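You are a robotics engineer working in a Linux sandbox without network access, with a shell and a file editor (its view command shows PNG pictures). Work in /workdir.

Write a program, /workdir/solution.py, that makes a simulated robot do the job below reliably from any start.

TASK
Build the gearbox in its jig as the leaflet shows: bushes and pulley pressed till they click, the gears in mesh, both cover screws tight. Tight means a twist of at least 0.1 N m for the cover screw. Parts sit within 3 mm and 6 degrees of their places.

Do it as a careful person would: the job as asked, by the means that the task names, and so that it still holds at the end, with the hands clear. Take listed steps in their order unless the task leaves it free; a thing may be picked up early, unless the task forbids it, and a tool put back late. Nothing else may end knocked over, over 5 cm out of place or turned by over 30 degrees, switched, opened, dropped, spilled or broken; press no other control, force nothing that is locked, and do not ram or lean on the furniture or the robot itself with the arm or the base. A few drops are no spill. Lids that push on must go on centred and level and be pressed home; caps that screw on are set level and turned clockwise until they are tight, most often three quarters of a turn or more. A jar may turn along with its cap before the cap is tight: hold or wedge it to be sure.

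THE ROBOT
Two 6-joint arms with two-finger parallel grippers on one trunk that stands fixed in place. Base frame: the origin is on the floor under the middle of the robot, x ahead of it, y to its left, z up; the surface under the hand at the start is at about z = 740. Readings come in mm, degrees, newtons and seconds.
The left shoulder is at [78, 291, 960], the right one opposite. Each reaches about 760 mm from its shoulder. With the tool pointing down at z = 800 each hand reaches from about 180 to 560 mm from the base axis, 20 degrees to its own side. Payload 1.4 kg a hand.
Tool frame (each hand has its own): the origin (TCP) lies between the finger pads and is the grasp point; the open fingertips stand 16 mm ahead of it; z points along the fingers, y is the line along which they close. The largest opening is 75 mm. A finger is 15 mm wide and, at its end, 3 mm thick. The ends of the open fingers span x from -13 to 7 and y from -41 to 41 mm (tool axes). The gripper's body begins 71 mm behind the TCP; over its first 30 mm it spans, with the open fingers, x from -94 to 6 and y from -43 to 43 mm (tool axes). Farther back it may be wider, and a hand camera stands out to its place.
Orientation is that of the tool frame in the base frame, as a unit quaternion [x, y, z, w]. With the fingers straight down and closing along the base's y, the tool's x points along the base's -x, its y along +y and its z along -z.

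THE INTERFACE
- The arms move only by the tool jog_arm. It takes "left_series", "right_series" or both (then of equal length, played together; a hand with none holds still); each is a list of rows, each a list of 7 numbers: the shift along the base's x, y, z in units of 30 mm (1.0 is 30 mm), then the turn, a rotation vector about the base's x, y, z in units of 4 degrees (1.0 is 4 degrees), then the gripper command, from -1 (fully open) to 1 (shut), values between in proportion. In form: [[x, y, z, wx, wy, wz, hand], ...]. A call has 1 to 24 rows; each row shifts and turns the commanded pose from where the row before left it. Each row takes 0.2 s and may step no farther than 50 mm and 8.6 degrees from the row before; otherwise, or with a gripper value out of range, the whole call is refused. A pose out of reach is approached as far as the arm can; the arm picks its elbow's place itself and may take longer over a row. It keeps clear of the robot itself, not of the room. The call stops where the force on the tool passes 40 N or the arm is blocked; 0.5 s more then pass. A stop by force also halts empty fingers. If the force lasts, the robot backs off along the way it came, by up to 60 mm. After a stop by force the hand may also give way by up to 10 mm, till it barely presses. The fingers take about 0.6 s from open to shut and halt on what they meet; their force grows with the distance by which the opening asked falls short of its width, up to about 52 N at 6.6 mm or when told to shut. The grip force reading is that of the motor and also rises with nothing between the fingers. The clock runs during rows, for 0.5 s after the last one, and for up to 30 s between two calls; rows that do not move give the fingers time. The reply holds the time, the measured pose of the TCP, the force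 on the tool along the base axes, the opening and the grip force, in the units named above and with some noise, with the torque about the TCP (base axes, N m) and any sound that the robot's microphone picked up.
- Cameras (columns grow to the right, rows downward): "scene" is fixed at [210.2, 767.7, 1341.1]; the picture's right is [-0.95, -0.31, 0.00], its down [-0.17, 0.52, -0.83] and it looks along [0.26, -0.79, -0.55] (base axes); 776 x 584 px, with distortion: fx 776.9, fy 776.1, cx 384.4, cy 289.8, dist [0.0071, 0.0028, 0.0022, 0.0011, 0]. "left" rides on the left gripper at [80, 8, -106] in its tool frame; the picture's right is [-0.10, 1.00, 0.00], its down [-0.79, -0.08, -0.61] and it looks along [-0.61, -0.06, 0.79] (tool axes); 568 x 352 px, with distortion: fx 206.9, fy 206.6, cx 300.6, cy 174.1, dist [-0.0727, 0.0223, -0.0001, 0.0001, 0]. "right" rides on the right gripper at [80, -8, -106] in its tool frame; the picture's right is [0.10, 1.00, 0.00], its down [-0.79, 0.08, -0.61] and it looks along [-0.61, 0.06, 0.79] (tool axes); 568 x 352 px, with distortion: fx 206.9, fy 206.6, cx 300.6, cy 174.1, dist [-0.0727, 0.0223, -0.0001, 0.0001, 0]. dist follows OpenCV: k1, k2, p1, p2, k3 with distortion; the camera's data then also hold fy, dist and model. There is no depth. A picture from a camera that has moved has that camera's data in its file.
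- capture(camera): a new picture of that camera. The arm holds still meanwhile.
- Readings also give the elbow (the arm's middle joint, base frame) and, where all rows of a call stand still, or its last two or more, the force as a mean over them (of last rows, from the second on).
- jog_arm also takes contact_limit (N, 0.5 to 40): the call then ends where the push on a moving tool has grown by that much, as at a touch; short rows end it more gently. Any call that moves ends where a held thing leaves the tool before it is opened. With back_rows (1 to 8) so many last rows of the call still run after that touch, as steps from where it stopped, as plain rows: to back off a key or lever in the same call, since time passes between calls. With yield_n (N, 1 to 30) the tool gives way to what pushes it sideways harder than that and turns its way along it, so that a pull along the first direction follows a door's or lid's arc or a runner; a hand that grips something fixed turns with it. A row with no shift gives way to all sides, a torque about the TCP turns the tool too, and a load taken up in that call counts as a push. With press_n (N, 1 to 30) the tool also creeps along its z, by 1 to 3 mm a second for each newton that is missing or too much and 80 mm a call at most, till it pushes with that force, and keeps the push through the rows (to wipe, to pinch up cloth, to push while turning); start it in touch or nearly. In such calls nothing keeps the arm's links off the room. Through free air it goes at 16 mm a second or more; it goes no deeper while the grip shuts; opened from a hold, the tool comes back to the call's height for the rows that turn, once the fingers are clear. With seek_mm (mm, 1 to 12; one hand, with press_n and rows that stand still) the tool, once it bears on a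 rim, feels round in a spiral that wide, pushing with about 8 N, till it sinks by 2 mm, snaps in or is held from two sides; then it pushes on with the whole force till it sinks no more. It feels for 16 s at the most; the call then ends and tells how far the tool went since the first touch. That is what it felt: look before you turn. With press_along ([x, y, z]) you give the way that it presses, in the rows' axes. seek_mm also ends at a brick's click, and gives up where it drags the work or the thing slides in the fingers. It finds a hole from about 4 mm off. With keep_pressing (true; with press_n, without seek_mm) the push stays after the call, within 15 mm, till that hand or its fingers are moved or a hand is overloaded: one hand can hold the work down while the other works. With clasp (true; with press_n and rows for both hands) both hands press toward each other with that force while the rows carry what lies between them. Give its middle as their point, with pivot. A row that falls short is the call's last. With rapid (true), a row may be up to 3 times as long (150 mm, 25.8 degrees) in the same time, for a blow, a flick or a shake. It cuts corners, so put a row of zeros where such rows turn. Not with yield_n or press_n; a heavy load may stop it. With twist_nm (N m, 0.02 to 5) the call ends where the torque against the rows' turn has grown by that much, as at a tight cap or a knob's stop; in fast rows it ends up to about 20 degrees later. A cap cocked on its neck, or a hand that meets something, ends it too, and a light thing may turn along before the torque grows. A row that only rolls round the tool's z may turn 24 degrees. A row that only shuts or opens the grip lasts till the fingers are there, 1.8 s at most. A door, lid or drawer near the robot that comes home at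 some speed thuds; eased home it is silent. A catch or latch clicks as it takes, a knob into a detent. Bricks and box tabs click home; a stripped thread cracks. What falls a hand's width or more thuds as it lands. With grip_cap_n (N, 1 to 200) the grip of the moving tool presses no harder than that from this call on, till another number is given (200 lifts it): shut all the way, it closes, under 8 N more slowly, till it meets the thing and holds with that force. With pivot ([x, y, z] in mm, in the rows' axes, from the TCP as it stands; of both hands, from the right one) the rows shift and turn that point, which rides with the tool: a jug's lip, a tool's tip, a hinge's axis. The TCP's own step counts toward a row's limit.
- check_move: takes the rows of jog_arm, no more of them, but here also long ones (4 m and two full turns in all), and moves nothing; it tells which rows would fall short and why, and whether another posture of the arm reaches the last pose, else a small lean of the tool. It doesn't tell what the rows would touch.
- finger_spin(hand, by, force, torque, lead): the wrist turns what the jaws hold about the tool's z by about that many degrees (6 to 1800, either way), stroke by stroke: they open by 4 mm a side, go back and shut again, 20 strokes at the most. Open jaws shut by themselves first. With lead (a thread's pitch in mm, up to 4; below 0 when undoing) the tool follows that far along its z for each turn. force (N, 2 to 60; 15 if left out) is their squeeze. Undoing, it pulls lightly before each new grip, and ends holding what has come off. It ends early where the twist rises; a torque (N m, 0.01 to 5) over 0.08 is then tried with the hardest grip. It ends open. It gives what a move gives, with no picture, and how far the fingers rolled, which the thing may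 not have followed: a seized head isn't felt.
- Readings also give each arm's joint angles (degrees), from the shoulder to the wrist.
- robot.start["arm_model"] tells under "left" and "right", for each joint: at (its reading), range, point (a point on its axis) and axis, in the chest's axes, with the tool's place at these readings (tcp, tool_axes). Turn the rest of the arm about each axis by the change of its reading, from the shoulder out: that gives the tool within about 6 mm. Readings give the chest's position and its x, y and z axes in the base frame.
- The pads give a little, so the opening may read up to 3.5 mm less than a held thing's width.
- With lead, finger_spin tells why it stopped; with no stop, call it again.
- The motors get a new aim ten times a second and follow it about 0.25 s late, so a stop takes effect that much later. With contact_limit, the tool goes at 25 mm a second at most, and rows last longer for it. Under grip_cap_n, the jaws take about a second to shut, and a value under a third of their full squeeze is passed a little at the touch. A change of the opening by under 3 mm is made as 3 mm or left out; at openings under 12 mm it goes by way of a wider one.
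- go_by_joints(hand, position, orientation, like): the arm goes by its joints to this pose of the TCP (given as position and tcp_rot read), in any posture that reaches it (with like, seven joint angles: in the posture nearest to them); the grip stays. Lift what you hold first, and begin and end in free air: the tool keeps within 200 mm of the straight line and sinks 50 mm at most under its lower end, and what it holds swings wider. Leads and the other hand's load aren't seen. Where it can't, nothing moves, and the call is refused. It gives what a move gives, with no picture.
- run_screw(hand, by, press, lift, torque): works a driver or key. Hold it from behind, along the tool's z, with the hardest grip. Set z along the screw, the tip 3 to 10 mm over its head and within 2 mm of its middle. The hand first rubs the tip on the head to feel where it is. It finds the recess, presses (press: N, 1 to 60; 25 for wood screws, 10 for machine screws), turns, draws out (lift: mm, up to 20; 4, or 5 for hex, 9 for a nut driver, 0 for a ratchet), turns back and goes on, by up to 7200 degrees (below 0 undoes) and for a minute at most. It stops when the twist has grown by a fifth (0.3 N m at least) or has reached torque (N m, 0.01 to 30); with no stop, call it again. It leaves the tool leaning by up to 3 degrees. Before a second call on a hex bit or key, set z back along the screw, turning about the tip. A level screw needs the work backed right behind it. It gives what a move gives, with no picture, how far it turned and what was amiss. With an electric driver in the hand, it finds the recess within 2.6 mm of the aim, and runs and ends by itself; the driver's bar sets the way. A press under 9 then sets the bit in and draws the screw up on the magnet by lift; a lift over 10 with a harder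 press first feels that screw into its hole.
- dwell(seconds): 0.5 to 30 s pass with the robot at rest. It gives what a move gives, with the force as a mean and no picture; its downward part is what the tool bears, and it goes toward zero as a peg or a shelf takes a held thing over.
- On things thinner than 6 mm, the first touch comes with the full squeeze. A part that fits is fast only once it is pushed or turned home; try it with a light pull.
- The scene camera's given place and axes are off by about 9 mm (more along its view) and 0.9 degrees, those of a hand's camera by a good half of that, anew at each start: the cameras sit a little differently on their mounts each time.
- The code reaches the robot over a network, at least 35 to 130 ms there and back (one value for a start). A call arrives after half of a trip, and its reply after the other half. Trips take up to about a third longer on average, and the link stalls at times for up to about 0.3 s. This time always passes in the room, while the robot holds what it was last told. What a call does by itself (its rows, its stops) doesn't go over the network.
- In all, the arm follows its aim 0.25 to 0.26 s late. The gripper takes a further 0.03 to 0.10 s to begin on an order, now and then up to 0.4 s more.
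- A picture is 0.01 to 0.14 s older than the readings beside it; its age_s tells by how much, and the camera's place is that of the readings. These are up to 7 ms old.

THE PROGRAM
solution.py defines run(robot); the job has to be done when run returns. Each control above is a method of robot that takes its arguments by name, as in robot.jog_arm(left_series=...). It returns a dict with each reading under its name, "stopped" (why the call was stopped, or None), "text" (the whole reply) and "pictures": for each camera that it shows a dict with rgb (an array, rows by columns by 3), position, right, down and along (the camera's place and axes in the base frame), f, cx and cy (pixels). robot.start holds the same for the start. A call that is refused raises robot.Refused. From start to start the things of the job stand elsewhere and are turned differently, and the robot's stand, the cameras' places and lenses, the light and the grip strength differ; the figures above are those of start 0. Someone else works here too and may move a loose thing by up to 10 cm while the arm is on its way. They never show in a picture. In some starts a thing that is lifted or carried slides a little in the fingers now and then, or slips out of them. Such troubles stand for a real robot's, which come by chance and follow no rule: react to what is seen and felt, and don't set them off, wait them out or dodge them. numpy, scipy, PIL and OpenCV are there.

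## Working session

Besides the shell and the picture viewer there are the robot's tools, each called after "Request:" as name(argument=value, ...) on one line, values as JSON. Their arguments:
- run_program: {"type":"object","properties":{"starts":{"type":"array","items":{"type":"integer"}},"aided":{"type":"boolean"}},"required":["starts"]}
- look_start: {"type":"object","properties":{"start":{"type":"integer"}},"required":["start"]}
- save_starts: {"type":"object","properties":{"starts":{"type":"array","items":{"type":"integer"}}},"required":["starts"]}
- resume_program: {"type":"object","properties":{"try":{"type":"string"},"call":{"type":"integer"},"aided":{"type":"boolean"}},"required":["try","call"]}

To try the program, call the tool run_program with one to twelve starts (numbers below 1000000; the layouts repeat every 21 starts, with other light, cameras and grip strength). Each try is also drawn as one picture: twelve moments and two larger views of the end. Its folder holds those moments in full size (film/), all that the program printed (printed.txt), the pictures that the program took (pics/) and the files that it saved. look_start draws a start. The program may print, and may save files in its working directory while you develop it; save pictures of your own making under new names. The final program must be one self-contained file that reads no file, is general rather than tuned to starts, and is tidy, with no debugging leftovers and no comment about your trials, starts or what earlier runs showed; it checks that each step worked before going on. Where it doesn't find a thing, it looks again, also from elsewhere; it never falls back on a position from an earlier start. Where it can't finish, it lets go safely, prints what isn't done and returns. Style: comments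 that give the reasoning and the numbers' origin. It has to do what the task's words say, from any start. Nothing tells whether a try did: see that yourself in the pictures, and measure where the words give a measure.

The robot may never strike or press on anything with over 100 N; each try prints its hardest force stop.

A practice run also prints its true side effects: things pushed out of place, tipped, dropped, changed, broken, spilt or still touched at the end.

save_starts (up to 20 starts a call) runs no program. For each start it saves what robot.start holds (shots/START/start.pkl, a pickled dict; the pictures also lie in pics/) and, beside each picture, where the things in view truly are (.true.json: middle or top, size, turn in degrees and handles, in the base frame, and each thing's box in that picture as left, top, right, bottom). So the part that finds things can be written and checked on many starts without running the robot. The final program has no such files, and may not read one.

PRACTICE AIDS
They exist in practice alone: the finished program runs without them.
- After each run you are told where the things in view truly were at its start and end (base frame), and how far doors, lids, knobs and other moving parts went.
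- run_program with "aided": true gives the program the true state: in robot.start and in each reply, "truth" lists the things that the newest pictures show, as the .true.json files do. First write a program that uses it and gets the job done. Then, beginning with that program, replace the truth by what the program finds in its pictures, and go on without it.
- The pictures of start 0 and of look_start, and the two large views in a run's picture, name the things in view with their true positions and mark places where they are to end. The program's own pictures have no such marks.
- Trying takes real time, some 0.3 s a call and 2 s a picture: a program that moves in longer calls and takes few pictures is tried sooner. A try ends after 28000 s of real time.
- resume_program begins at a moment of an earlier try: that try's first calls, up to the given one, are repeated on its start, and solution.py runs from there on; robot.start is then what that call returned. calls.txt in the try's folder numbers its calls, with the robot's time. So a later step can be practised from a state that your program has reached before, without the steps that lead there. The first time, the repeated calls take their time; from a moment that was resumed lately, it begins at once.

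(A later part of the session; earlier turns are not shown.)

```bash
cd /workdir && cat src/g_arm.py
```

```text
from b_kin import *
from f_world import *
# ---------------------------------------------------------------- the arms

def weight_torque(points, axes, weights):
    """Torque in N m on each joint from weights, each given as (joints that carry it, where, kg)."""
    torque = np.zeros(6)
    for carried_by, at, mass in weights:
        arm = at - points[:carried_by]
        torque[:carried_by] += 9.81e-3 * mass * (arm[:, 0] * axes[:carried_by, 1] - arm[:, 1] * axes[:carried_by, 0])
    return torque


class Calibration:
    """What lies between one arm's readings and its true pose, learnt from its camera's pictures.

    The rows are: joint offsets, sag per N m of weight, play in the gears, a nudge of the arm's base
    and a nudge of the camera on its mount. Sag, play and the base's tilt are what this make of arm
    measures on average; the spreads are how much one arm differs from the next. All is measured
    from the jig, so the base's nudge also takes up the error of the jig's first sighting."""

    USUAL = np.array([[0, 0.6, 0, 0, 0, 0], [0, 0.04, 0.04, 0.4, 0.85, 0], [0.11, 0.02, 0, 0, 0.06, 0.02],
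                      [0, 0, 0, 0, -1.05, 0], [0, 0, 0, 0, 0, 0]])
    SPREAD = np.array([[0.8, 0.8, 0.9, 3, 2.2, 2.8], [1e-3, 0.02, 0.04, 0.1, 0.3, 1e-3], [0.03, 0.01, 0.02, 0.02, 0.03, 0.02],
                       [20, 18, 5, 0.3, 0.45, 0.5], [4, 4, 5.5, 0.45, 0.45, 0.45]])
    # What stays unexplained from picture to picture, and between a finger's outline and its model.
    SCATTER = np.diag([0.45, 0.45, 0.3, 0.06, 0.06, 0.09]) ** 2
    FINGER_SCATTER = np.diag([0.3, 0.3, 0.3, 0.3, 0.3, 0.3]) ** 2

    def __init__(self, side):
        self.side, self.values = side, self.USUAL.copy()
        self.covariance = np.diag(self.SPREAD.ravel() ** 2)
        self.sightings, self.finger_sightings = [], []
        self.load = np.zeros(3), 0.0                # its middle in the tool frame, and its mass

    @property
    def base(self):
        return pose(BASES[self.side] + self.values[3, :3], turn(self.values[3, 3:])) @ pose(-BASES[self.side])

    @property
    def mount(self):
        return nudged(camera_mount(self.side), self.values[4])

    def bends(self, joints, play):
        """The three causes of a joint's error, each per unit of its value."""
        T, points, axes = forward(self.side, joints)
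        # Rough masses of upper arm, forearm, wrist and gripper, and what the gripper carries.
        weights = [(2, (points[1] + points[2]) / 2, 1.5), (3, (points[2] + points[3]) / 2, 1.0),
                   (4, (points[3] + points[4]) / 2, 0.4), (6, apply(T, (-36, 0, -106)), 1.0),
                   (6, apply(T, self.load[0]), self.load[1])]
        return np.array([np.ones(6), weight_torque(points, axes, weights), -play])

    @property
    def make_up(self):
        """The mm by which the arm reaches further ahead than it reads, making up for the offset of its wrist's pitch."""
        return 3.9 * self.values[0, 3] + 1

    def shortfall(self, joints):
        """The elbow adds the make-up as if reach went in step with it. Toward full stretch it doesn't,
        and the tool falls short by the term of second order."""
        swing, shoulder, bend = np.radians(joints[:3]) - (0, 0, FOREARM_BEND)
        outward = np.sin(shoulder + bend / 2) * circle(swing) + np.cos(shoulder + bend / 2) * UP
        extra = abs(self.make_up * outward[0])
        return outward * np.clip(extra ** 2 * np.cos(bend) / (UPPER_ARM * np.sin(bend) ** 2 + 3), 0, 0.8 * extra)

    def tool(self, joints, play):
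        joints = joints + np.sum(self.values[:3] * self.bends(joints, play), 0)
        return self.base @ shifted(forward(self.side, joints)[0], -self.shortfall(joints))

    def joints_for(self, T):
        """The joint readings at which the tool truly has the pose T, and their degrees to spare."""
        T = inverse(self.base) @ T
        joints, spare = joints_for(self.side, T, self.make_up)
        for _ in range(6 if joints[2] < 55 else 1):
            joints = joints_for(self.side, shifted(T, self.shortfall(joints)))[0]
        joints = joints - np.sum(self.values[:3] * self.bends(joints, np.zeros(6)), 0)
        return joints, min(spare + 1.5, spare_at(joints))

    def camera(self, joints, play, bends=None):
        """The camera's true pose and its change with each of the thirty values."""
        bends = self.bends(joints, play) if bends is None else bends
        joints, base = joints + np.sum(self.values[:3] * bends, 0), self.base
        T, points, axes = forward(self.side, joints)
        T, points, axes = base @ shifted(T, -self.shortfall(joints)), apply(base, points), axes @ base[:3, :3].T
        camera = T @ self.mount
        by_joint = np.c_[np.radians(np.cross(axes, camera[:3, 3] - points)), axes].T
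        by_base = np.eye(6)
        by_base[:3, 3:] = np.radians(np.cross(np.eye(3), camera[:3, 3] - points[0])).T
        return camera, np.hstack([by_joint * b for b in bends] + [by_base, np.kron(np.eye(2), T[:3, :3])])

    def expect(self, joints, play):
        """Where the camera should be, with the covariance of that."""
        camera, slopes = self.camera(joints, play)
        return camera, slopes @ self.covariance @ slopes.T + self.SCATTER

    def saw_bench(self, joints, play, T, stiffness, pull):
        soften = np.linalg.inv(np.eye(6) + stiffness @ self.SCATTER)
        self.sightings.append((joints, self.bends(joints, play), T, soften @ stiffness, soften @ pull))
        # The first pictures are the most varied, the last ones are nearest to the work in hand.
        self.sightings = self.sightings[:24] + self.sightings[24:][-50:]
        self.solve()

    def saw_fingers(self, T, stiffness, pull):
        soften = np.linalg.inv(np.eye(6) + stiffness @ self.FINGER_SCATTER)
        self.finger_sightings.append((T, soften @ stiffness, soften @ pull))
        self.solve()

    def solve(self):
        for _ in range(3 if len(self.sightings) < 12 else 1):
            normal = np.diag(self.SPREAD.ravel() ** -2.0)
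            wish = normal @ (self.USUAL - self.values).ravel()
            terms = [(*self.camera(joints, None, bends), *rest) for joints, bends, *rest in self.sightings]
            terms += [(self.mount, np.eye(30)[24:], *seen) for seen in self.finger_sightings]
            for expected, slopes, T, stiffness, pull in terms:
                miss = step_between(expected, T)
                weight = 1.0 if len(self.sightings) < 8 else 1 / np.sqrt(1 + miss @ stiffness @ miss / 20)
                normal = normal + weight * slopes.T @ stiffness @ slopes
                wish = wish + weight * slopes.T @ (stiffness @ miss + pull)
            self.covariance = np.linalg.inv(normal)
            self.values = self.values + (self.covariance @ wish).reshape(5, 6)


class Arm:
    """One arm: its readings, its true pose, and moves given as true poses."""

    # Degrees by which friction holds each joint behind its command, measured in free air.
    DRAG = np.array([0.13, 0.4, 0.25, 0.3, 0.28, 0.22])
    # N m for each degree that a joint is held off its command, measured by pressing on the bench.
    STIFFNESS = np.radians([80.0, 80, 80, 10, 10, 10])

    def __init__(self, robot, side):
        self.robot, self.side = robot, side
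        self.calibration = Calibration(side)
        self.joints, self.play, self.droop = None, np.zeros(6), np.zeros(6)
        self.held, self.held_at, self.taken_at = None, None, None
        self.heard, self.adrift = [], False
        self.note(robot.start)
        self.command, self.grip = self.read.copy(), 1 - min(self.opening, 75) / 37.5

    def note(self, reply):
        self.reply = reply
        reading = lambda name: reply[f"{self.side}_{name}"]
        self.read = pose(reading("position"), Rotation.from_quat(reading("tcp_rot")).as_matrix())
        self.opening, self.force = reading("opening"), np.array(reply.get(f"{self.side}_mean force", reading("force")))
        self.torque = np.array(reading("ft_torque"))
        self.heard += [line[6:].strip() for line in reply.get("text", "").splitlines() if line.startswith("heard:")]
        joints = joints_for(self.side, self.read)[0]
        if self.joints is not None:
            self.play = np.clip(self.play + (joints - self.joints) / 0.15, -1, 1)
        self.joints = joints
        self.place(self.calibration.tool(self.joints, self.play))

    def carry(self, part, held_at=None):
        self.held, self.held_at, self.taken_at = part, held_at, held_at
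        self.calibration.load = (apply(held_at, part.middle), MASSES.get(part.name, 0.0)) if part else (np.zeros(3), 0.0)

    def has_slid(self, down):
        self.carry(self.held, inverse(self.T) @ shifted(self.T @ self.held_at, -down * UP))
        self.place(self.T)

    def loss(self):
        part = self.held
        self.carry(None)
        return Lost(part, "slipped out of the fingers")

    def place(self, T):
        self.T = T
        if self.held:
            self.held.T = self.T @ self.held_at

    @property
    def at(self):
        return self.T[:3, 3]

    def jog(self, commands, opening=None, rest=0, **options):
        """Send commanded poses, one row each unless it is too long. Gives the last reply."""
        if opening is not None:
            self.grip = 1 - np.clip(opening, 0, 75) / 37.5
        steps, last = [], self.command
        for T in commands:
            step = step_between(last, T)
            count = int(np.ceil(max(norm(step[:3]) / 45, norm(step[3:]) / 8, 1)))
            steps, last = steps + [step / count] * count, T
        steps += [np.zeros(6)] * rest
        for first in range(0, len(steps), 24):
            batch = steps[first:first + 24]
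            rows = [[*map(float, step / [30, 30, 30, 4, 4, 4]), float(self.grip)] for step in batch]
            reply = self.robot.jog_arm(**{f"{self.side}_series": rows}, **options)
            self.note(reply)
            for step in batch:
                self.command = nudged(self.command, step)
            if reply["stopped"] or "out of reach" in reply["text"]:
                self.command, self.adrift = self.read.copy(), True
                if self.held and "left the tool" in reply["text"]:
                    raise self.loss()
                break
        return reply

    def bias(self, joints):
        """How far the command has to lie from the joints for them to stay where they are."""
        T, points, axes = forward(self.side, joints)
        middle, mass = self.calibration.load
        return self.droop - weight_torque(points, axes, [(6, apply(T, middle), mass)]) / self.STIFFNESS

    def bend(self, joints, force, at=(0, 0, 12)):
        """How far the soft joints' command has to lie from them for the tool's point `at` to bear down with a force.
        A plain overshoot would push some 30 degrees aslant."""
        T, points, axes = forward(self.side, joints)
        return np.sum(np.cross(apply(T, at) - points, -force * UP) * axes, axis=1) / 1000 / self.STIFFNESS

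    def follow(self, path, learn=0.0, bearing=0.0, **options):
        """Run along a row of joint angles, each command led by the joints' drag and droop. A tool that is
        `bearing` down with some force keeps doing so.

        In free air, the share `learn` of the miss at the end is put down to droop. After a stop,
        though, the robot has changed its command, and the whole miss tells by how much."""
        commands, last = [], self.joints
        lead = joints_for(self.side, self.command)[0] - last - self.bias(last) - self.bend(last, bearing)
        for joints in path:
            lead = np.clip(lead + 2 * (joints - last), -self.DRAG, self.DRAG)
            commands.append(forward(self.side, joints + lead + self.bias(joints) + self.bend(joints, bearing))[0])
            last = joints
        reply = self.jog(commands, **options)
        if learn and not reply["stopped"]:
            if self.adrift or np.abs(last - self.joints).max() > 2.5:
                self.command, self.adrift = forward(self.side, self.joints + lead + self.bias(self.joints))[0], False
            else:
                # Droop stays within about a degree. What goes beyond is the robot's own count of the command, which drifts.
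                wanted = self.droop + learn * (last - self.joints)
                self.droop = np.clip(wanted, -1.2, 1.2)
                if (wanted != self.droop).any():
                    self.command = forward(self.side, joints_for(self.side, self.command)[0] - wanted + self.droop)[0]
        return reply

    def line(self, T, speed=60.0, **options):
        """Go straight to the true pose T at about `speed` mm a second, slower at both ends."""
        step = step_between(self.T, T)
        rows = max(norm(step[:3]), 3 * norm(step[3:]), 0.1) / (0.2 * speed)
        offset = self.joints - self.calibration.joints_for(self.T)[0]
        shares = eased(rows) if speed > 15 else np.linspace(0, 1, int(np.ceil(rows)) + 1)[1:]
        return self.follow([self.calibration.joints_for(nudged(self.T, step * share))[0] + offset * (1 - share)
                            for share in shares], **options)

    def settle(self, T, within=0.6, upward=1.0, tries=4):
        """Creep to T in free air till the miss is `within` mm sideways and `upward` mm in height."""
        for _ in range(tries):
            miss = step_between(self.T, T)
            if norm(miss[:2]) < within and abs(miss[2]) < upward and norm(miss[3:]) < 0.8:
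                return
            self.line(T, 10 if norm(miss[:3]) < 6 else 40, learn=0.4)

    def push(self, force, at=(0, 0, 12), rows=3, and_back=False):
        """Bear down with the tool's point `at` on what is under it."""
        start, bend = joints_for(self.side, self.command)[0], self.bend(self.joints, force, at)
        shares = np.linspace(0, 1, rows + 1)
        shares = np.r_[shares[1:], 1, shares[-2::-1] if and_back else []]
        return self.jog([forward(self.side, start + bend * share)[0] for share in shares])

    def set_opening(self, opening, **options):
        return self.jog([], opening, rest=3, **options)


def eased(rows):
    """Shares of a way that would take `rows` rows at full speed, starting and ending gently."""
    speeds = np.r_[0.4, 0.8, np.ones(max(0, int(np.ceil(rows - 2.4)))), 0.7, 0.35, 0.15]
    return np.cumsum(speeds) / speeds.sum()
```

```bash
cd /workdir && cat src/j_plan.py
```

```text
from i_survey import *
# ---------------------------------------------------------------- choosing grasps

# For each part: the width where it is held, and how far above its foot the fingers end, as a rule and at most.
HOLDS = {"case": (59.0, 11.0, 14), "cover": (59.0, 6.0, 14), "bush": (14.1, 7.3, 10), "stepped shaft": (8.0, 32.0, 38),
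         "short shaft": (8.0, 30.0, 36), "black shaft": (8.0, 34.0, 50), "cream gear": (20.5, 12.0, 19),
         "pinion": (13.5, 12.0, 20), "spacer": (14.0, 2.0, 5), "blue gear": (16.2, 9.0, 12.5), "pulley": (32.0, 1.5, 9),
         "screw": (9.6, 1.2, 2.5), "driver": (28.0, 70.0, 76)}
PITCHES = range(-50, 61, 5)


def tool_over(point, yaw, pitch):
    """The tool's pose at which the fingers reach down to `point`, the pads' ends right above it."""
    R = tool_axes(yaw, pitch)
    # A fingertip's two corners are rounded by 3 mm about these points.
    lowest = min(R[2] @ corner for corner in ((4, 0, 13), (-3.8, 0, 13))) - 3
    middle = R @ (np.interp(pitch, (-45, -15, 0, 15, 45), (-8, -2.5, 0, 1.5, 2.5)), 0, 12)
    return pose(np.asarray(point) - [middle[0], middle[1], lowest], R)


class Grip:
    """A way to hold a part: the tool's pose in the part's frame, the width between the pads, the gap
    beside each pad as the hand comes down, and a cost for what makes it less sure than the best.
    Where the hand comes down at another pose, `askew`, the part swivels into line as the fingers shut."""

    def __init__(self, T, width, cost, slack=5.0, askew=None):
        self.T, self.width, self.cost, self.slack = T, width, cost, slack
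        self.approach = T if askew is None else askew


@functools.cache
def grips(name, makeshift=False):
    """The ways to hold a part. Makeshift ones only serve to fetch it out of a tight or far place."""
    # The finger's edges slope evenly, and the camera sees best, at a pitch of about 15 degrees.
    slant = lambda pitch: ((pitch - 15) / 35) ** 2
    if name in ("case", "cover"):
        across = [Grip(tool_over((x, 0, height), 0, pitch), 59.0, slant(pitch) / 2 + (x / 30) ** 2 + extra)
                  for pitch in PITCHES for x in range(-60, 61, 15)
                  for height, extra in ((HOLDS[name][1], 0), (14, 1))[:2 if pitch > 45 else 1]]
        by_end_wall = [Grip(tool_over((65 * end, 0, 11), 90, pitch), 14.0, 2 + slant(pitch)) for pitch in PITCHES for end in (-1, 1)]
        return across + by_end_wall if name == "case" else across
    variants = [(0, 0, 5)] + makeshift * [(0, 0, 2.5), (-4, 0, 2.5), (4, 0, 2.5), (0, 1, 2.5), (-4, 1, 2.5), (4, 1, 2.5)]
    width, height, highest = HOLDS[name]
    found = []
    for pitch, (aside, high, slack) in itertools.product(PITCHES, variants):
        cost = slant(pitch) + abs(aside) / 2 + 2 * high + (5 - slack) / 2
        if name == "screw":
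            # Standing a screw up adds 85 degrees to the pitch, so it is best taken at -30. One that lies
            # badly can be fetched by its two ends, or by its shank, which needs room to swivel.
            cost = (cost if makeshift else ((pitch + 30) / 12) ** 2) / 2
            over = lambda along, above, yaw: inverse(lying(0, 0, 0)) @ tool_over((along, 0, TABLE + above), yaw, pitch)
            found += [Grip(over(31.5 + aside / 2, (height, highest)[high], yaw), width, cost, slack) for yaw in (0, 180)]
            if makeshift and not aside and not high:
                found += [Grip(over(16.7, 0.8, yaw), 33.4, cost + 2, slack) for yaw in (90, 270)]
            if makeshift and slack == 5:
                found += [Grip(over(13, 0.8, yaw), 4.8, cost + 2 + abs(skew) / 30, 3.5 + 20 * abs(np.sin(np.radians(skew))),
                               over(13, 0.8, yaw + skew)) for yaw in (0, 180) for skew in (-58, -44, -30, -15, 0, 15, 30, 44, 58)]
        elif pitch >= -25:
            found.append(Grip(tool_over((aside, 0, (height, highest)[high]), 0, pitch), width, cost, slack))
    return found


def likenesses(name, T):
    """The poses in which a part at T looks the same and can be held in the same way."""
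    step = 180 if name in ("case", "cover") else 360 if lean(T) > 45 else 10
    return np.array([T @ upright(0, 0, 0, yaw) for yaw in range(0, 360, step)])


class Stop:
    """A pose at which a hand takes or leaves a part, coming straight down by `rise` mm."""

    def __init__(self, planner, arm, part_T, grip, taking, rise, least):
        self.part, self.things, self.arm, self.part_T, self.grip = planner.part, planner.things, arm, part_T, grip
        self.T, self.taking, self.rise, self.least = part_T @ (grip.approach if taking else grip.T), taking, rise, least
        self.opening = min(75, grip.width + 2 * (grip.slack if taking else 3))

    def room(self):
        space = Space(self.arm, self.opening, self.things)
        # The fingertips come close to whatever the part stands on, so the lowest pose counts less.
        room = space.room(self.T)
        room = room + 8 if room > 0 else -1
        for height in (5, *np.arange(15, self.rise + 6, 12)) if room > 0 else ():
            room = min(room, space.room(shifted(self.T, height * UP)))
        return room

    def hidden(self):
        """Whether something stands between the hand's camera and the part."""
        eye, middle = apply(self.T, self.arm.calibration.mount[:3, 3]) + 7 * UP, apply(self.part_T, self.part.middle)
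        return cast(eye, unit(middle - eye)[None], self.things)[0][0] < norm(middle - eye)

    def has_way_out(self):
        space = Space(self.arm, self.opening, self.things, apply(inverse(self.grip.T), self.part.skin))
        return space.way_out(shifted(self.T, self.rise * UP)) is not None

    @property
    def cost(self):
        return np.inf if self.room < 1.0 else self.least + 6 / self.room + 1.5 * (self.taking and self.hidden)


def strain(arm, T, rise):
    """How awkward tool poses are for the arm: a nearly stretched arm is unsteady, and a wrist far
    round leaves no room to correct."""
    both = np.array([T, T])
    both[1, :, 2, 3] += rise
    joints, spare = joints_for(arm.side, inverse(arm.calibration.base) @ both, arm.calibration.make_up)
    joints = joints - arm.calibration.values[0]
    spare = np.minimum(spare + 1.5, np.minimum(joints - LOWEST, HIGHEST - joints).min(-1)).min(0)
    return np.where(spare < 2, np.inf, 12 / np.maximum(spare, 2) + (joints[0, :, 4] / 70) ** 2 + (joints[0, :, 5] / 130) ** 2)


def cheapest(candidates):
    """The best of some stops, without working out the room of those that can't win."""
    best, lowest = None, np.inf
    for stop in candidates:
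        if stop.least + 0.8 >= lowest:
            break
        if stop.cost < lowest and stop.has_way_out:
            best, lowest = stop, stop.cost
    return best


class Planner:
    """Works out how to bring one part to its place: in one go, or by way of a rest on the bench,
    where it is taken again with another grip or by the other hand."""

    def __init__(self, cell, part, things=None):
        self.cell, self.part, self.known = cell, part, {}
        self.things = [thing for thing in things or cell.things if thing is not part]

    def stops(self, arm, grip, T, rise=None):
        """The reachable stops, the least awkward first, for leaving the part at T from `rise` mm above,
        or else for taking it there."""
        key = arm.side, id(grip), T.tobytes(), rise
            poses, taking = likenesses(self.part.name, T), rise is None
            rise = self.part.lift if taking else rise
            tools = poses @ (grip.approach if taking else grip.T)
            least = strain(arm, tools, rise)
            for other, tried in self.part.attempts if taking else ():
                least += 3 * (other is arm) * (np.abs(tools - tried)[:, :3, :3].max((1, 2)) < 0.25)
            self.known[key] = [Stop(self, arm, poses[n], grip, taking, rise, least[n]) for n in np.argsort(least) if least[n] < np.inf]

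    def ways_to_take(self, T, makeshift=True):
        """The stops at which the part can be taken at T, one for each arm and grip, roughly the best first."""
        choices = [self.stops(arm, grip, T) for arm in self.cell.arms.values() for grip in grips(self.part.name, makeshift)]
        return filter(None, map(cheapest, sorted(filter(None, choices), key=lambda stops: stops[0].grip.cost + stops[0].least)))

    def cost_to_take(self):
        return min((stop.grip.cost + stop.cost for stop in itertools.islice(self.ways_to_take(self.part.T), 12)), default=np.inf)

    def leg(self, start, goal, rise, limit=np.inf, ways=None):
        """The best way to take the part at `start` and leave it at `goal`: its cost and the two stops.
        `ways` may list the pairs of an arm and a grip to choose from."""
        pairs = []
        for arm, grip in itertools.product(self.cell.arms.values(), grips(self.part.name)) if ways is None else ways:
            picks = self.stops(arm, grip, start)
            places = picks and self.stops(arm, grip, goal, rise)
            if places:
                pairs.append((grip.cost + picks[0].least + places[0].least, grip, picks, places))
        best = limit, None, None
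        for least, grip, picks, places in sorted(pairs, key=lambda pair: pair[0]):
            if least + 1.5 >= best[0]:
                break
            place = cheapest(places)
            pick = place and cheapest(picks)
            if pick and grip.cost + pick.cost + place.cost < best[0]:
                best = grip.cost + pick.cost + place.cost, pick, place
        return best

    def rests(self):
        """Free places on the bench for the part, those with most room and nearest to an arm first."""
        name, jig = self.part.name, self.cell.jig
        spots = jig + np.array(list(itertools.product(range(-205, 60, 15), range(-165, 290, 15), [0])))
        others = [thing for thing in self.things if thing.name != "bench"]
        room = np.min([gap_to(spots + 5 * UP, thing, 90) for thing in others], axis=0)
        out = np.min([norm((spots - base)[:, :2]) for base in BASES.values()], axis=0)
        rank, chosen = np.maximum(np.abs(out - 390), 40) / 4 - np.minimum(room, 70), []
        for n in np.argsort(rank):
            if room[n] > min(self.part.reach, 30) + 12 and all(norm(spots[n] - other) > 50 for other in chosen):
                chosen.append(spots[n])
        for spot in chosen[:14]:
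            for yaw in range(0, 360, 30) if name == "screw" else range(0, 180, 15) if name in ("case", "cover") else [0]:
                T = lying(*(spot - 20 * circle(np.radians(yaw)))[:2], yaw) if name == "screw" else upright(*spot, yaw)
                skin = apply(T, self.part.skin)
                if (skin[:, :2] > jig[:2] - [225, 900]).all() and skin[:, 1].max() < jig[1] + 300 \
                        and min(gap_to(skin, thing).min() for thing in others) > 10:
                    yield T

    def to_rest(self, goal, rise, limit=np.inf, later=None):
        """The two stops of a carry to a rest from which `goal` is reached at a cost under `limit`.
        `later` is the planner for the bench as it will be by then."""
        best, ways = (None, None), [(stop.arm, stop.grip) for stop in itertools.islice(self.ways_to_take(self.part.T), 60)]
        for rest in self.rests() if ways else ():
            onward = (later or self).leg(rest, goal, rise, limit - 2)
            if onward[1]:
                cost, pick, place = self.leg(self.part.T, rest, 15, limit - onward[0], ways)
                if pick:
                    limit, best = cost + onward[0], (pick, place)
        return best

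    def first_leg(self, goal, rise):
        """The two stops of the first carry toward `goal`, if there is one, and whether that ends at the goal."""
        cost, pick, place = self.leg(self.part.T, goal, rise)
        # A rest on the way costs time and one more grasp, and a shaft won't stand on the bench.
        if cost > 10 and self.part.name not in RACK:
            detour = self.to_rest(goal, rise, cost - 6)
            if detour[0]:
                return *detour, False
        return pick, place, True

    def raking(self, driver, hook):
        """How to drag the part, with the driver's tip set down at the point `hook`, to where it is easily taken:
        the stops at which the driver is taken and set down, and the way of the drag."""
        others, ends = [thing for thing in self.things if thing.name not in ("bench", "driver")], []
        skin = apply(self.part.T, self.part.skin)
        for way in circle(np.radians(np.arange(0, 360, 15))):
            for length in range(10, 141, 10):
                if min(gap_to(skin + length * way, thing).min() for thing in others) < 3 + length / 25:
                    break
                pick = length % 20 == 0 and next(self.ways_to_take(shifted(self.part.T, length * way), False), None)
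                if pick:
                    ends.append((pick.cost + 20 / pick.room + length / 40, length * way))
        tool = Planner(self.cell, driver, self.things)
        for _, drag in sorted(ends, key=lambda end: end[0]):
            for pick in tool.ways_to_take(driver.T, False):
                for place in tool.stops(pick.arm, pick.grip, pose(hook), self.part.high[2] + 10)[:8]:
                    end = Stop(tool, pick.arm, shifted(place.part_T, drag), pick.grip, False, place.rise, 0)
                    if strain(pick.arm, end.T[None], end.rise)[0] < np.inf and min(place.room, end.room) > 12:
                        return pick, place, drag
        raise Failed(f"no hand can take the {self.part.name}")
```

```bash
cd /workdir && cat src/k_hands.py
```

```text
from j_plan import *
# ---------------------------------------------------------------- taking, holding and putting down

# Where to try a part that misses its hole, in mm outward along the camera's view and across it. The chamfers
# catch it from a millimetre off. The camera judges distance worst, and a part that bears down slides outward.
SEARCH = np.array([(-0.4, 0), (-1.6, 0), (0.8, 0), (-2.8, 0), (-0.6, 1.2), (-0.6, -1.2), (2.1, 0), (-4, 0), (-2.2, 1.2),
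                   (-2.2, -1.2), (1, 1.3), (1, -1.3), (3.5, 0), (-5.3, 0), (-0.6, 2.4), (-0.6, -2.4)])


class Hands(Survey):
    """Takes parts and brings them to where they are wanted."""

    def locate(self, part, view, known, doubt=0.0):
        """Refine where a part lies, from a new view; with a `doubt` in mm, search that far first. A view at
        a flat angle says little about the distance, which then stays near that of the pose `known`."""
        sighting, before = [(view, self.scene(view))], part.T
        if len(Edges(view, [part], sighting[0][1], 1.5)) < 0.35 * len(Edges(view, [part], [self.fixtures["bench"], part], 1.5)):
            self.tell("hidden", part.name)
            return
        share, seen = self.fit_outline(part, sighting, doubt, known, 0.5 if view.matched else 0.9), part.T
        self.tell("locate", part.name, round(share, 2), step_between(before, part.T), view.matched)
        if part.name == "screw" and doubt and lean(seen) > 45:
            # From afar its head is easily taken for its tip.
            part.T = lying(*apply(seen, (0, 0, 33.3))[:2], heading(seen[:, 2]) + 180)
            if self.fit_outline(part, sighting, doubt) > max(share + 0.05, MATCH):
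                raise Failed("the screw lies the other way round")
        # A bright screw on a light bench shows less of its outline than the other parts.
        there = share > MATCH - 0.1 * (part.name == "screw")
        part.T = seen if there else before
        if not there:
            raise Lost(part, "is no longer where it was")

    def take(self, part, stop):
        arm = stop.arm
        self.make_room(arm)
        part.T = stop.part_T
        target = lambda height=0.0: shifted(part.T @ stop.grip.approach, height * UP)
        # The camera looks 34 degrees flatter than the fingers point: under 20 degrees, a look from above comes first.
        sight = unit(stop.T[:3, :3] @ ((0, 0, 12) - arm.calibration.mount[:3, 3]))
        if part.name not in RACK and (stop.hidden or sight[2] > -0.33):
            view = self.peer(part.centre, 150, 70, arm=arm)
            if view:
                self.locate(part, view, part.T, 6)
        known = part.T
        self.travel(arm, target(stop.rise), stop.opening)
        for height in (7, 0):
            view = self.look(arm)
            if part.name not in RACK:
                self.locate(part, view, known, 6 if height else 0)
            arm.line(target(height), 40 if height else 12, learn=0.5)
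        arm.settle(target(), 1.2, 0.8)
        # A nearly stretched arm sticks and overshoots.
        arm.settle(target(), 2.5, 2, 5)
        self.tell("at grasp", step_between(arm.T, target()))
        if norm(arm.at - target()[:3, 3]) > 4:
            raise Failed(f"the hand does not get to the {part.name}")
        arm.jog([], 0, rest=7)
        self.tell("opening", arm.opening, stop.grip.width)
        if not -3.5 < arm.opening - stop.grip.width < 1.5:
            raise Lost(part, "is not between the fingers")
        nominal = inverse(stop.grip.T)
        stood = target() @ nominal
        arm.held, arm.held_at = part, nominal
        self.look(arm)
        # The pads centre the part and square it to them; in their plane it stays as it stood.
        arm.carry(part, nudged(nominal, step_between(nominal, inverse(arm.T) @ stood) * [1, 0, 1, 0, 1, 0]))
        arm.line(shifted(arm.T, stop.rise * UP), 30, learn=0.5)
        self.check_hold(arm)

    def check_hold(self, arm):
        """See how the held part sits in the fingers; it may have slid down between the pads."""
        part, arm.held_at = arm.held, arm.taken_at
        if arm.opening < 2.5:
            raise arm.loss()
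        view = self.look(arm)
        sighting = [(view, self.scene(view))]
        if part.name in RACK:
            # A shaft that slides along itself changes its outline only at the ends.
            ends = [level_edges_match(part, *sighting[0], arm.T @ arm.taken_at, -slide) for slide in range(-1, 15)]
            if max(ends) > max(0.5, max(ends[:3]) + 0.2):
                self.tell("SLID", np.argmax(ends) - 1, max(ends), max(ends[:3]))
                arm.has_slid(np.argmax(ends) - 1)
            arm.place(arm.T)
        fit = lambda: fit_thing(part, sighting, spread_of(arm.T, (0.6, 0.3, 0.6), (0.3, 0.7, 0.3), part.at - apply(arm.T, (0, 0, 10))))
        share = fit()
        arm.held_at = inverse(arm.T) @ part.T
        self.tell("in hand", part.name, round(share, 2), step_between(arm.taken_at, arm.held_at), arm.opening, self.truth(part))
        if share < 0.5:
            part.T = arm.T @ arm.taken_at
            seek_thing(part, sighting, np.outer(np.arange(0, 9, 0.6), -UP), range(-16, 17, 2), arm.T[:3, 1])
            other = fit()
            self.tell("slid?", round(other, 2), step_between(arm.taken_at, inverse(arm.T) @ part.T))
            if other > max(0.6, share + 0.25):
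                arm.carry(part, inverse(arm.T) @ part.T)
        arm.place(arm.T)

    def hold_over(self, place):
        self.travel(place.arm, shifted(place.part_T @ inverse(place.arm.held_at), place.rise * UP))
        self.check_hold(place.arm)

    def carry(self, part, pick, place):
        """Take a part at one stop and hold it above the other."""
        self.tell("=====", part.name, self.describe(pick), "->", self.describe(place))
        part.attempts.append((pick.arm, pick.T))
        self.take(part, pick)
        self.hold_over(place)

    def hover(self, arm, goal, height, within=0.5):
        """Hold the part `height` above the pose `goal`, by sight."""
        self.lower(arm, goal, height, 30, learn=0.5)
        self.check_hold(arm)
        arm.settle(shifted(goal @ inverse(arm.held_at), height * UP), within)
        self.tell("hover", step_between(arm.held.T, shifted(goal, height * UP)))

    def lower(self, arm, goal, height, speed=12, **options):
        """Send the held part straight to `height` above `goal`; gives the height that it got to."""
        arm.line(shifted(goal @ inverse(arm.held_at), height * UP), speed, **options)
        return arm.held.at[2] - goal[2, 3]

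    def thread(self, arm, goal, mouth, force, tries=None):
        """Start the held part into its hole, or onto its shaft, which it meets `mouth` mm above `goal`.

        The arm is too soft to slide a part about, so it sets it down, bears on it to let the chamfers
        guide it, and lifts it to try again a little aside. Gives the goal as it was found."""
        across = unit(arm.T[:3, 1] * (1, 1, 0))
        outward = np.cross(across, UP)
        outward *= np.sign(outward @ (arm.at - BASES[arm.side]))
        for number, aside in enumerate(SEARCH[:tries] @ [outward, across]):
            aim = shifted(goal, aside)
            if number % 4 == 0:
                self.hover(arm, aim, mouth + 3)
            else:
                self.lower(arm, aim, mouth + 3, learn=0.2)
                arm.settle(shifted(aim @ inverse(arm.held_at), (mouth + 2.5) * UP), 0.6, 1.2, 2)
            height = self.lower(arm, aim, mouth - 4.5, 10)
            self.tell("try", number, aside[:2], arm.held.at - goal[:3, 3])
            if height > mouth + 4.5:
                # It meets the rim that early only if it has slid down between the pads.
                self.tell("SLID by touch", height - mouth)
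                arm.has_slid(height - mouth)
                height = mouth
            for _ in range(2):
                if height > mouth - 3.2:
                    arm.push(force / 2, arm.held_at[:3, 3], 2)
                    height = arm.held.at[2] - goal[2, 3]
                    self.tell("  pushed", arm.held.at - goal[:3, 3], arm.force)
            if height < mouth - 3.2:
                return shifted(goal, (arm.held.at - goal[:3, 3]) * [0.5, 0.5, 0])
            self.lower(arm, aim, mouth + 3, 20)
        raise Failed(f"the {arm.held.name} would not go in")

    def let_go(self, arm, at, rise):
        """Open a little, leaving the part at the pose `at`, and go straight up."""
        arm.held.T = at
        arm.carry(None)
        arm.jog([], arm.opening + 8, rest=5)
        arm.line(shifted(arm.T, rise * UP), 30, learn=0.3)

    def set_down(self, place):
        """Leave the held part on the bench, or a shaft in the rack."""
        arm, part = place.arm, place.arm.held
        if part.name in RACK:
            self.thread(arm, place.part_T, RACK[part.name][1], 4)
        else:
            self.hover(arm, place.part_T, 4, 1.0)
        self.lower(arm, place.part_T, -1.5)
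        self.let_go(arm, place.part_T, place.rise)

    def put_aside(self, arm):
        """Free a hand of the part that it holds."""
        part, grip = arm.held, Grip(inverse(arm.held_at), arm.opening, 0)
        planner, part.lift = Planner(self, part), Part(part.name, part.T).lift
        for rest in [pose(self.jig + RACK[part.name][0])] if part.name in RACK else planner.rests():
            place = cheapest(planner.stops(arm, grip, rest, part.lift))
            if place and place.room > 5:
                self.tell("===== aside", part.name, self.describe(place))
                self.hold_over(place)
                return self.set_down(place)
        raise Failed(f"there is no place to put the {part.name} down")

    def free_hands(self):
        """After a mishap: put down what is held, and let go of anything that was being grasped."""
        for arm in self.arms.values():
            if arm.held:
                self.put_aside(arm)
            elif arm.grip == 1 and arm.opening > 2:
                arm.set_opening(arm.opening + 8)
            if arm.at[2] < TABLE + 130:
                self.look(arm)
                self.back_out(arm)

    def rake(self, part):
        """Drag a part that no hand can take into the open, with the driver's tip in its bore, and put the driver back."""
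        driver = next((other for other in self.parts if other.name == "driver"), None)
        if not driver or part.name in RACK or part.name == "screw":
            raise Failed(f"no hand can take the {part.name}")
        pick, place, drag = Planner(self, part).raking(driver, part.at)
        arm = pick.arm
        self.tell("===== rake", part.name, drag)
        self.carry(driver, pick, place)
        self.locate(part, self.look(arm), part.T, 6)
        hook = pose(part.at, place.part_T[:3, :3])
        self.hover(arm, hook, part.high[2] + 4, 1.0)
        # The tip slides on the bench: from any higher it would topple a bush.
        height = self.lower(arm, hook, -2)
        self.lower(arm, shifted(hook, drag), min(height, 3) - 2, 15)
        self.tell("hooked", height, arm.held.at - hook[:3, 3] - drag)
        part.T = shifted(part.T, drag)
        self.lower(arm, arm.held.T, place.rise, 25)
        self.put_aside(arm)
        driver.attempts.clear()

    def bring(self, part, goal, rise):
        """Carry a part to `rise` mm above `goal`, by way of a rest if need be. Gives the stop there."""
        for _ in range(4):
            pick, place, final = Planner(self, part).first_leg(goal, rise)
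            if not pick:
                self.rake(part)
                continue
            self.carry(part, pick, place)
            if final:
                return place
            self.set_down(place)
            part.attempts.pop()
        raise Failed(f"the {part.name} gets no nearer to its place")

    def press_home(self, arm, part, opening):
        """Press on a part's top with the fingertips till the snap is heard. The kit's push fits take up to 25 N
        and begin to hold a millimetre above their seats."""
        R = arm.T[:3, :3]
        corner = min(((4, 0, 13), (-3.8, 0, 13)), key=lambda corner: R[2] @ corner)
        on_top = pose(part.at + (part.high[2] + 1 + 3) * UP - R @ corner, R)
        for forces in ((24, 32), (30, 36), (36, 36)):
            arm.line(shifted(on_top, 7 * UP), 30, learn=0.3)
            if "snap" in arm.heard:
                break
            arm.set_opening(opening)
            self.look(arm)
            arm.settle(shifted(on_top, 4 * UP), 0.8, 1.5)
            arm.line(shifted(on_top, -3 * UP), 12)
            self.tell("on top", step_between(on_top, arm.T), arm.force)
            for force in forces:
                if "snap" not in arm.heard and norm((arm.at - on_top[:3, 3])[:2]) < 4.5:
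                    arm.push(force, corner, 5, and_back=True)
                    self.tell("press", force, step_between(on_top, arm.T), arm.force, arm.heard)
        arm.line(shifted(on_top, 14 * UP), 30, learn=0.3)
        if "snap" not in arm.heard:
            raise Failed(f"the {part.name} did not click")

    def find_again(self):
        """Look for the parts that are not where they were: near there first, then over the whole bench."""
        near = np.r_[self.missing[0].at[:2], TABLE]
        self.keep_off = [Thing("part", [box((-130, 130), (-130, 130), (0, 27), UNKNOWN)], pose(near))]
        views = [view for view in (self.peer(near, 240, 70), self.peer(near, 200, 50)) if view]
        # On its way a part may have pushed others aside.
        for other in [other for other in self.parts if other.at[2] < TABLE + 3 and norm(other.at - near) < 200]:
            seen, before = [(view, self.things + view.hands) for view in views], other.T
            gone = sum(len(Edges(view, [other], scene, 1.5)) for view, scene in seen) > 40 and self.fit_outline(other, seen, 4) < 0.3
            other.T = before
            if gone:
                self.tell("  neighbour gone", other.name, self.truth(other))
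                self.parts.remove(other)
                self.missing.append(other)
        known, (low, high) = len(self.parts), self.jig[:2] + OUR_SIDE
        try:
            wanted = self.find_in(views, [part.name for part in self.missing], np.maximum(near[:2] - 160, low), np.minimum(near[:2] + 160, high))
            if wanted:
                self.find_parts(wanted)
        finally:
            for part in self.parts[known:]:
                old = next(other for other in self.missing if other.name == part.name)
                self.missing.remove(old)
                # A grasp that has failed will fail again if the part has not moved.
                part.attempts = old.attempts if norm(part.centre - old.centre) < 15 else []
                self.tell("found again", part.name, near, self.truth(part))
        self.keep_off = []

    def find_in_rack(self, part):
        """A shaft, or the driver, that slips from the fingers as it is drawn out falls back into its hole."""
        home = pose(self.jig + RACK[part.name][0])
        for aside in (0, 50, -50):
            part.T = home
            view = self.peer(part.centre, 170, 30, heading(home[:3, 3]) + aside)
            if view and fit_thing(part, [(view, self.scene(view))], spread_of(shift=(0.7, 0.7, 1), turns=(1, 1, 0))) > MATCH:
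                part.T = home
                return True
        return False

    def persist(self, work, *arguments):
        """Do some work, and try it again after putting right what went wrong."""
        trouble = None
        for _ in range(7):
            try:
                if trouble:
                    self.free_hands()
                if isinstance(trouble, Lost) and not (trouble.part.name in RACK and self.find_in_rack(trouble.part)):
                    self.parts.remove(trouble.part)
                    self.missing.append(trouble.part)
                if self.missing:
                    self.find_again()
                return work(*arguments)
            except Failed as failure:
                trouble = failure
                self.tell("LOST" if isinstance(trouble, Lost) else "FAILED", trouble)
        raise trouble
```

```bash
cd /workdir && cat src/l_job.py
```

```text
from k_hands import *
# ---------------------------------------------------------------- the job

class Step:
    """One part of the leaflet: its place (y from the jig's middle, foot above the bench) and how far above that it
    first meets its hole or shaft. A gear meets the teeth of its mate `mesh` mm above its place. Where the fingers
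    can't follow a part right down, it is let go `drop` mm above its place."""

    def __init__(self, name, y, foot, mouth, mesh=0, teeth=0, drop=0):
        self.name, self.y, self.foot, self.mouth, self.mesh, self.teeth, self.drop = name, y, foot, mouth, mesh, teeth, drop
        self.rise = max(20, mouth - drop + (16 if name in RACK else 8))
        self.pressed = name in ("bush", "pulley")

    def goal(self, jig, height=0.0):
        return upright(*(jig + (0, self.y, self.foot + height)), 90)


# The leaflet's order, with the kit's measures.
LEAFLET = [Step("case", 0, 10, 7), Step("bush", 31.5, 12, 6), Step("bush", 0, 12, 6), Step("bush", -31.5, 12, 6),
           Step("stepped shaft", 31.5, 12, 14), Step("short shaft", 0, 12, 14), Step("black shaft", -31.5, 12, 14),
           Step("cream gear", 0, 26, 32), Step("pinion", 31.5, 26, 46, mesh=8, teeth=12), Step("spacer", -31.5, 26, 52, drop=8),
           Step("blue gear", -31.5, 35, 43, mesh=17, teeth=30), Step("cover", 0, 36, 23),
           Step("screw", 65, 29, 30, drop=17), Step("screw", -65, 29, 30, drop=17), Step("pulley", 31.5, 60, 12)]
COVER_TOP = TABLE + 59
THREAD = 6.2            # mm that a screw's head stands proud before it is turned; the pitch is 1 mm
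# N m to feel for in one stroke after another. The task asks for 0.1; a weak grip may slip before the first of these.
TWISTS = np.repeat((0.21, 0.18, 0.15, 0.135, 0.12), 3)


class Job(Hands):
    """Builds the gearbox."""

    def __init__(self, robot):
        super().__init__(robot)
        self.built = {}                     # the part that each finished step has put in

    def loose(self, name):
        return [part for part in self.parts if part.name == name and part not in self.built.values()]

    def fetch_early(self, step):
        """Bring forward the parts for a step that the growing gearbox would make hard to take."""
        earlier = LEAFLET[:LEAFLET.index(step)]
        then = [thing for thing in self.things if thing.name not in {other.name for other in earlier} - {step.name}]
        then += [Part(other.name, other.goal(self.jig)) for other in earlier]
        for part in self.loose(step.name):
            later, failed, part.attempts = Planner(self, part, then), part.attempts, []
            cost_now, cost_later = Planner(self, part).cost_to_take(), later.cost_to_take()
            part.attempts = failed
            if cost_later == np.inf or cost_later > cost_now + 1.5:
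                if cost_now == np.inf:
                    self.rake(part)
                pick, place = Planner(self, part).to_rest(step.goal(self.jig, step.drop), step.rise, later=later)
                self.tell("early", part.name, part.at, pick is not None)
                if pick:
                    self.carry(part, pick, place)
                    self.set_down(place)
                    part.attempts.clear()

    def mesh(self, arm, goal, step):
        """Lower a gear between the teeth of its mate, turning it where tooth meets tooth. Bearing on the mate
        may drag that along, so every other turn is made lifted. Gives the goal turned to suit."""
        self.lower(arm, goal, step.mesh + 2, 25)
        for number in range(14):
            # Steps of 0.38 of a tooth never come back to the same place.
            aim = goal @ upright(0, 0, 0, wrap(0.38 * number, 1) * 360 / step.teeth)
            if arm.calibration.joints_for(aim @ inverse(arm.held_at))[1] < 0.5:
                continue
            if number % 2 == 0 < number:
                self.lower(arm, arm.held.T, 3)
                self.lower(arm, aim, step.mesh + 2)
            height = self.lower(arm, aim, step.mesh - 6)
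            self.tell("mesh", number, round(height, 1), arm.force)
            if height < step.mesh - 3:
                return aim
        raise Failed(f"the {step.name} would not mesh")

    def slide_home(self, step, place):
        """Take the held part from above its place down to where it is let go."""
        arm = place.arm
        # A screw may have swivelled about its head, which its own hand's camera can't see: it is soon taken afresh.
        force, tries = (1.2, 5 if len(arm.held.attempts) < 2 else None) if step.name == "screw" else (4, None)
        goal = self.thread(arm, place.part_T, step.mouth - step.drop, force, tries)
        if step.teeth:
            goal = self.mesh(arm, goal, step)
        if step.drop or step.pressed:
            height = self.lower(arm, goal, 0, 20)
            self.tell("down", round(height, 1), arm.force)
            # A bush runs in freely to a millimetre above its seat. Much higher, it stands on the hole's chamfer.
            if step.name == "bush" and height > 3:
                self.lower(arm, self.thread(arm, goal, step.mouth, force), 0, 20)
            return
        # A close fit binds now and then; a small twist frees it.
        for twist, depth in ((0, 3), (1, 3), (-1, 3), (2, 5), (-2, 5), (0, 7)):
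            height = self.lower(arm, goal @ upright(0, 0, 0, twist), -depth, 12 if twist else 20)
            self.tell("down", twist, round(height, 1), arm.force)
            if height < 2:
                return
        # A shaft can't fall out of its bush, and may be home after all if it has slid in the fingers.
        if step.name not in RACK:
            raise Failed(f"the {step.name} sticks {height:.0f} mm above its place")

    def measure(self, part, view, expected):
        """How much of a part's outline a view shows near the pose `expected`, and how much higher it stands."""
        part.T = expected
        share = fit_thing(part, [(view, self.scene(view))], spread_of(shift=(0.4, 0.4, 3), turns=(1, 1, 0.3), lever=part.at - part.centre))
        self.tell("measure", part.name, round(share, 2), step_between(expected, part.T), self.truth(part))
        height, part.T = part.at[2] - expected[2, 3], expected
        return share, height

    def confirm(self, arm, part, expected, highest):
        """See that a part sits at the pose `expected`, if need be from elsewhere too. It may have stuck up to `highest` mm above."""
        stuck, outward = (MATCH + 0.1, None), heading(expected[:3, 3] - BASES[arm.side])
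        for aside in (None, 0, 50, -50):
            view = self.look(arm) if aside is None else self.peer(apply(expected, part.middle), 130, 45, outward + aside)
            if view:
                share, height = self.measure(part, view, expected)
                if share > MATCH and abs(height) < 2:
                    return
                for higher in np.arange(3, highest, 3) if aside is not None else ():
                    share, height = self.measure(part, view, shifted(expected, higher * UP))
                    stuck = max(stuck, (share, higher + height), key=lambda pair: pair[0])
        part.T = shifted(expected, (stuck[1] or 0) * UP)
        if stuck[1] is None:
            raise Lost(part, "is not in its place")
        raise Failed(f"the {part.name} stands {stuck[1]:.0f} mm too high")

    def insert(self, step):
        """Put a part for this step in its place and see that it is there. Gives the part."""
        part = min(self.loose(step.name), key=lambda part: norm(part.at - step.goal(self.jig)[:3, 3]) + 150 * len(part.attempts))
        place = self.bring(part, step.goal(self.jig, step.drop), step.rise)
        arm, part.lift = place.arm, step.rise + step.drop
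        seat = shifted(place.part_T, (THREAD * (step.name == "screw") - step.drop) * UP)
        arm.heard.clear()
        try:
            self.slide_home(step, place)
        except Lost:
            # Lost right over its place, it may well have fallen into it.
            arm.line(shifted(place.T, place.rise * UP), 30, learn=0.3)
            self.confirm(arm, part, seat, step.mouth)
        except Failed:
            self.lower(arm, place.part_T, place.rise, 20)
            raise
        else:
            self.let_go(arm, seat, 12 if step.pressed else place.rise)
            if not step.pressed:
                self.confirm(arm, part, seat, step.mouth)
        if step.pressed:
            # The pulley is pressed to both sides of its shaft.
            self.press_home(arm, part, 0 if step.name == "bush" else 12)
        return part

    def reach_for(self, screw, wide):
        """Bring the best hand over a screw's head. Gives its arm, a function for the tool's poses with the fingertips at
        some height over the cover, and the yaws of a stroke.

        No hand can stand upright over the jig, as the driver and the wrist's own roll would need, so the leaning hand
        swings about the screw. `wide` strokes need more lean; with less, more of the pads meets the flat head."""
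        head, best = np.r_[screw.at[:2], COVER_TOP], (np.inf,)
        for arm, pitch in itertools.product(self.arms.values(), range(10, 56, 5)):
            yaws = heading(head - BASES[arm.side]) + np.arange(90, -91, -7.5 if wide else -5)
            poses, space = np.array([tool_over(head + 3 * UP, yaw, pitch) for yaw in yaws]), Space(arm, 18, self.obstacles(screw))
            costs = [cost if cost < np.inf and space.room(T) > 2 else np.inf for cost, T in zip(strain(arm, poses, 20), poses)]
            for first, count in itertools.product(range(len(yaws)), range(5, 24, 2) if wide else [8]):
                if first + count <= len(yaws):
                    cost = max(costs[first:first + count]) + 48 / (count - 1) + ((pitch - (25 if wide else 5)) / 15) ** 2
                    best = min(best, (cost, arm, pitch, yaws[first:first + count]), key=lambda plan: plan[0])
        if best[0] == np.inf:
            raise Failed("no hand can turn the screw")
        _, arm, pitch, yaws = best
        self.tell("strokes", best[0], arm.side, pitch, yaws[[0, -1]])
        at = lambda height, yaw: tool_over(head + height * UP, yaw, pitch)
        self.make_room(arm)
        self.travel(arm, at(20, yaws[0]), 18)
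        return arm, at, yaws

    def stroke(self, arm, poses, bearing, twist, slack=1.6):
        """Take a screw's head at the first of the tool's poses, or up to `slack` mm higher, the fingertips `bearing` on the
        cover with some force. Turn it through the other poses, or till the `twist` is reached, which the robot
        reckons about the axis of the first row. Gives the turns made and how the stroke ended."""
        arm.settle(shifted(poses[0], 2 * UP), 1, 1.5, 3)
        arm.line(poses[0], 8)
        if bearing:
            arm.push(bearing, rows=2)
        miss, start, end = step_between(poses[0], arm.T), arm.T, "missed"
        if norm(miss[:2]) < 2.6 and miss[2] < slack:
            arm.jog([], 0, rest=4)
            if 8.4 < arm.opening < 11:
                reply = arm.follow([arm.calibration.joints_for(T)[0] for T in poses[1:]], bearing=bearing, twist_nm=float(twist))
                end = "slipped off" if arm.opening < 8.2 else "twist" if "torque" in (reply["stopped"] or "") else "free"
        turns = -step_between(start, arm.T)[5] / 360
        self.tell("stroke", miss[:3], arm.opening, arm.droop, round(turns * 360), end, twist)
        self.tell("grip", arm.reply.get(arm.side + "_grasp_force"))
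        arm.set_opening(18)
        gone = np.argmin([norm(step_between(arm.T, T)[3:]) for T in poses])
        back = [shifted(poses[gone], 3.5 * UP)] + [shifted(T, 3.5 * UP) for T in poses[gone:0:-1]] + [shifted(poses[0], 2 * UP)]
        arm.follow([arm.calibration.joints_for(T)[0] for T in back], learn=0.2)
        return turns, end

    def run_down(self, screw, seat):
        """Turn a screw in wide strokes till its head meets the cover."""
        proud, halts = screw.at[2] - seat[2, 3], 0
        screw.T = seat
        arm, at, yaws = self.reach_for(screw, wide=True)
        end = None
        for number in range(int(12 * 360 / (yaws[0] - yaws[-1]))):
            if number % 3 == 0 or end != "free":
                share, higher = self.measure(screw, self.look(arm), shifted(seat, max(proud, 0) * UP))
                # The count of turns is finer than the picture, unless the screw has not followed.
                if share > MATCH and abs(higher) > 2:
                    proud = np.clip(max(proud, 0) + higher, 0, THREAD)
            # The pads reach down past the head, and press the screw into its thread at first.
            height = max(proud - 2.5, 0.3)
            poses = [at(height, yaws[0])] + [at(height - (1 if proud > 5 else 0.3), yaw) for yaw in yaws[1:]]
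            turns, end = self.stroke(arm, poses, 1.5 * (proud < 2), 0.15, max(proud + 1 - height, 1.6))
            proud, halts = proud - turns, halts + (end in ("twist", "slipped off"))
            if proud < -2 or end in ("twist", "slipped off") and (proud < 1.2 or halts > 3):
                return arm.line(at(20, yaws[0]), 30, learn=0.3)
        raise Failed("the screw does not run down")

    def tighten(self, screw, seat):
        """Turn a seated screw in short strokes till it has twice withstood clearly more twist than is asked for. The pads
        slip on the head at 0.15 to 0.6 N m, far short of stripping the thread, so a stroke that slips does no harm."""
        screw.T = seat
        arm, at, yaws = self.reach_for(screw, wide=False)
        ends = []
        for twist in TWISTS:
            self.measure(screw, self.look(arm), seat)
            ends.append(self.stroke(arm, [at(0.3, yaws[0])] + [at(0, yaw) for yaw in yaws[1:]], 3, twist)[1])
            if ends.count("twist") == 2:
                arm.line(at(12, yaws[0]), 30, learn=0.3)
                return self.confirm(arm, screw, seat, THREAD + 3)
        raise Failed("the screw does not get tight")

    def do(self, step):
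        """One step of the leaflet. A screw that is in its hole already is only tightened."""
        started = [part for part in self.loose(step.name) if step.name == "screw" and lean(part.T) < 45
                   and norm(part.at - step.goal(self.jig)[:3, 3]) < THREAD + 2]
        part = started[0] if started else self.insert(step)
        if step.name == "screw":
            self.run_down(part, step.goal(self.jig))
            self.tighten(part, step.goal(self.jig))
        if step.name == "case":
            self.landmarks.append(part)
        self.built[step] = part

    def leave(self):
        """Put down whatever is held and take the hands away."""
        for arm in self.arms.values():
            try:
                self.free_hands()
                self.park(arm)
            except Failed as trouble:
                print(f"While clearing away: {trouble}.")
                if arm.held:
                    arm.line(shifted(arm.T, (TABLE - arm.held.at[2]) * UP), 20, contact_limit=6)
                    self.let_go(arm, arm.held.T, 40)

    def build(self):
        try:
            self.survey()
            self.tell("found", *(f"\n  {part.name} {self.truth(part)}" for part in self.parts))
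            for step in LEAFLET:
                if step.name not in RACK:
                    self.persist(self.fetch_early, step)
            for step in LEAFLET:
                self.persist(self.do, step)
            print("The gearbox is built.")
        except (Failed, self.robot.Refused) as trouble:
            print(f"Gave up: {trouble}. Not done:", ", ".join(step.name for step in LEAFLET if step not in self.built))
        if self.fixtures:
            self.leave()


def run(robot):
    Job(robot).build()
```

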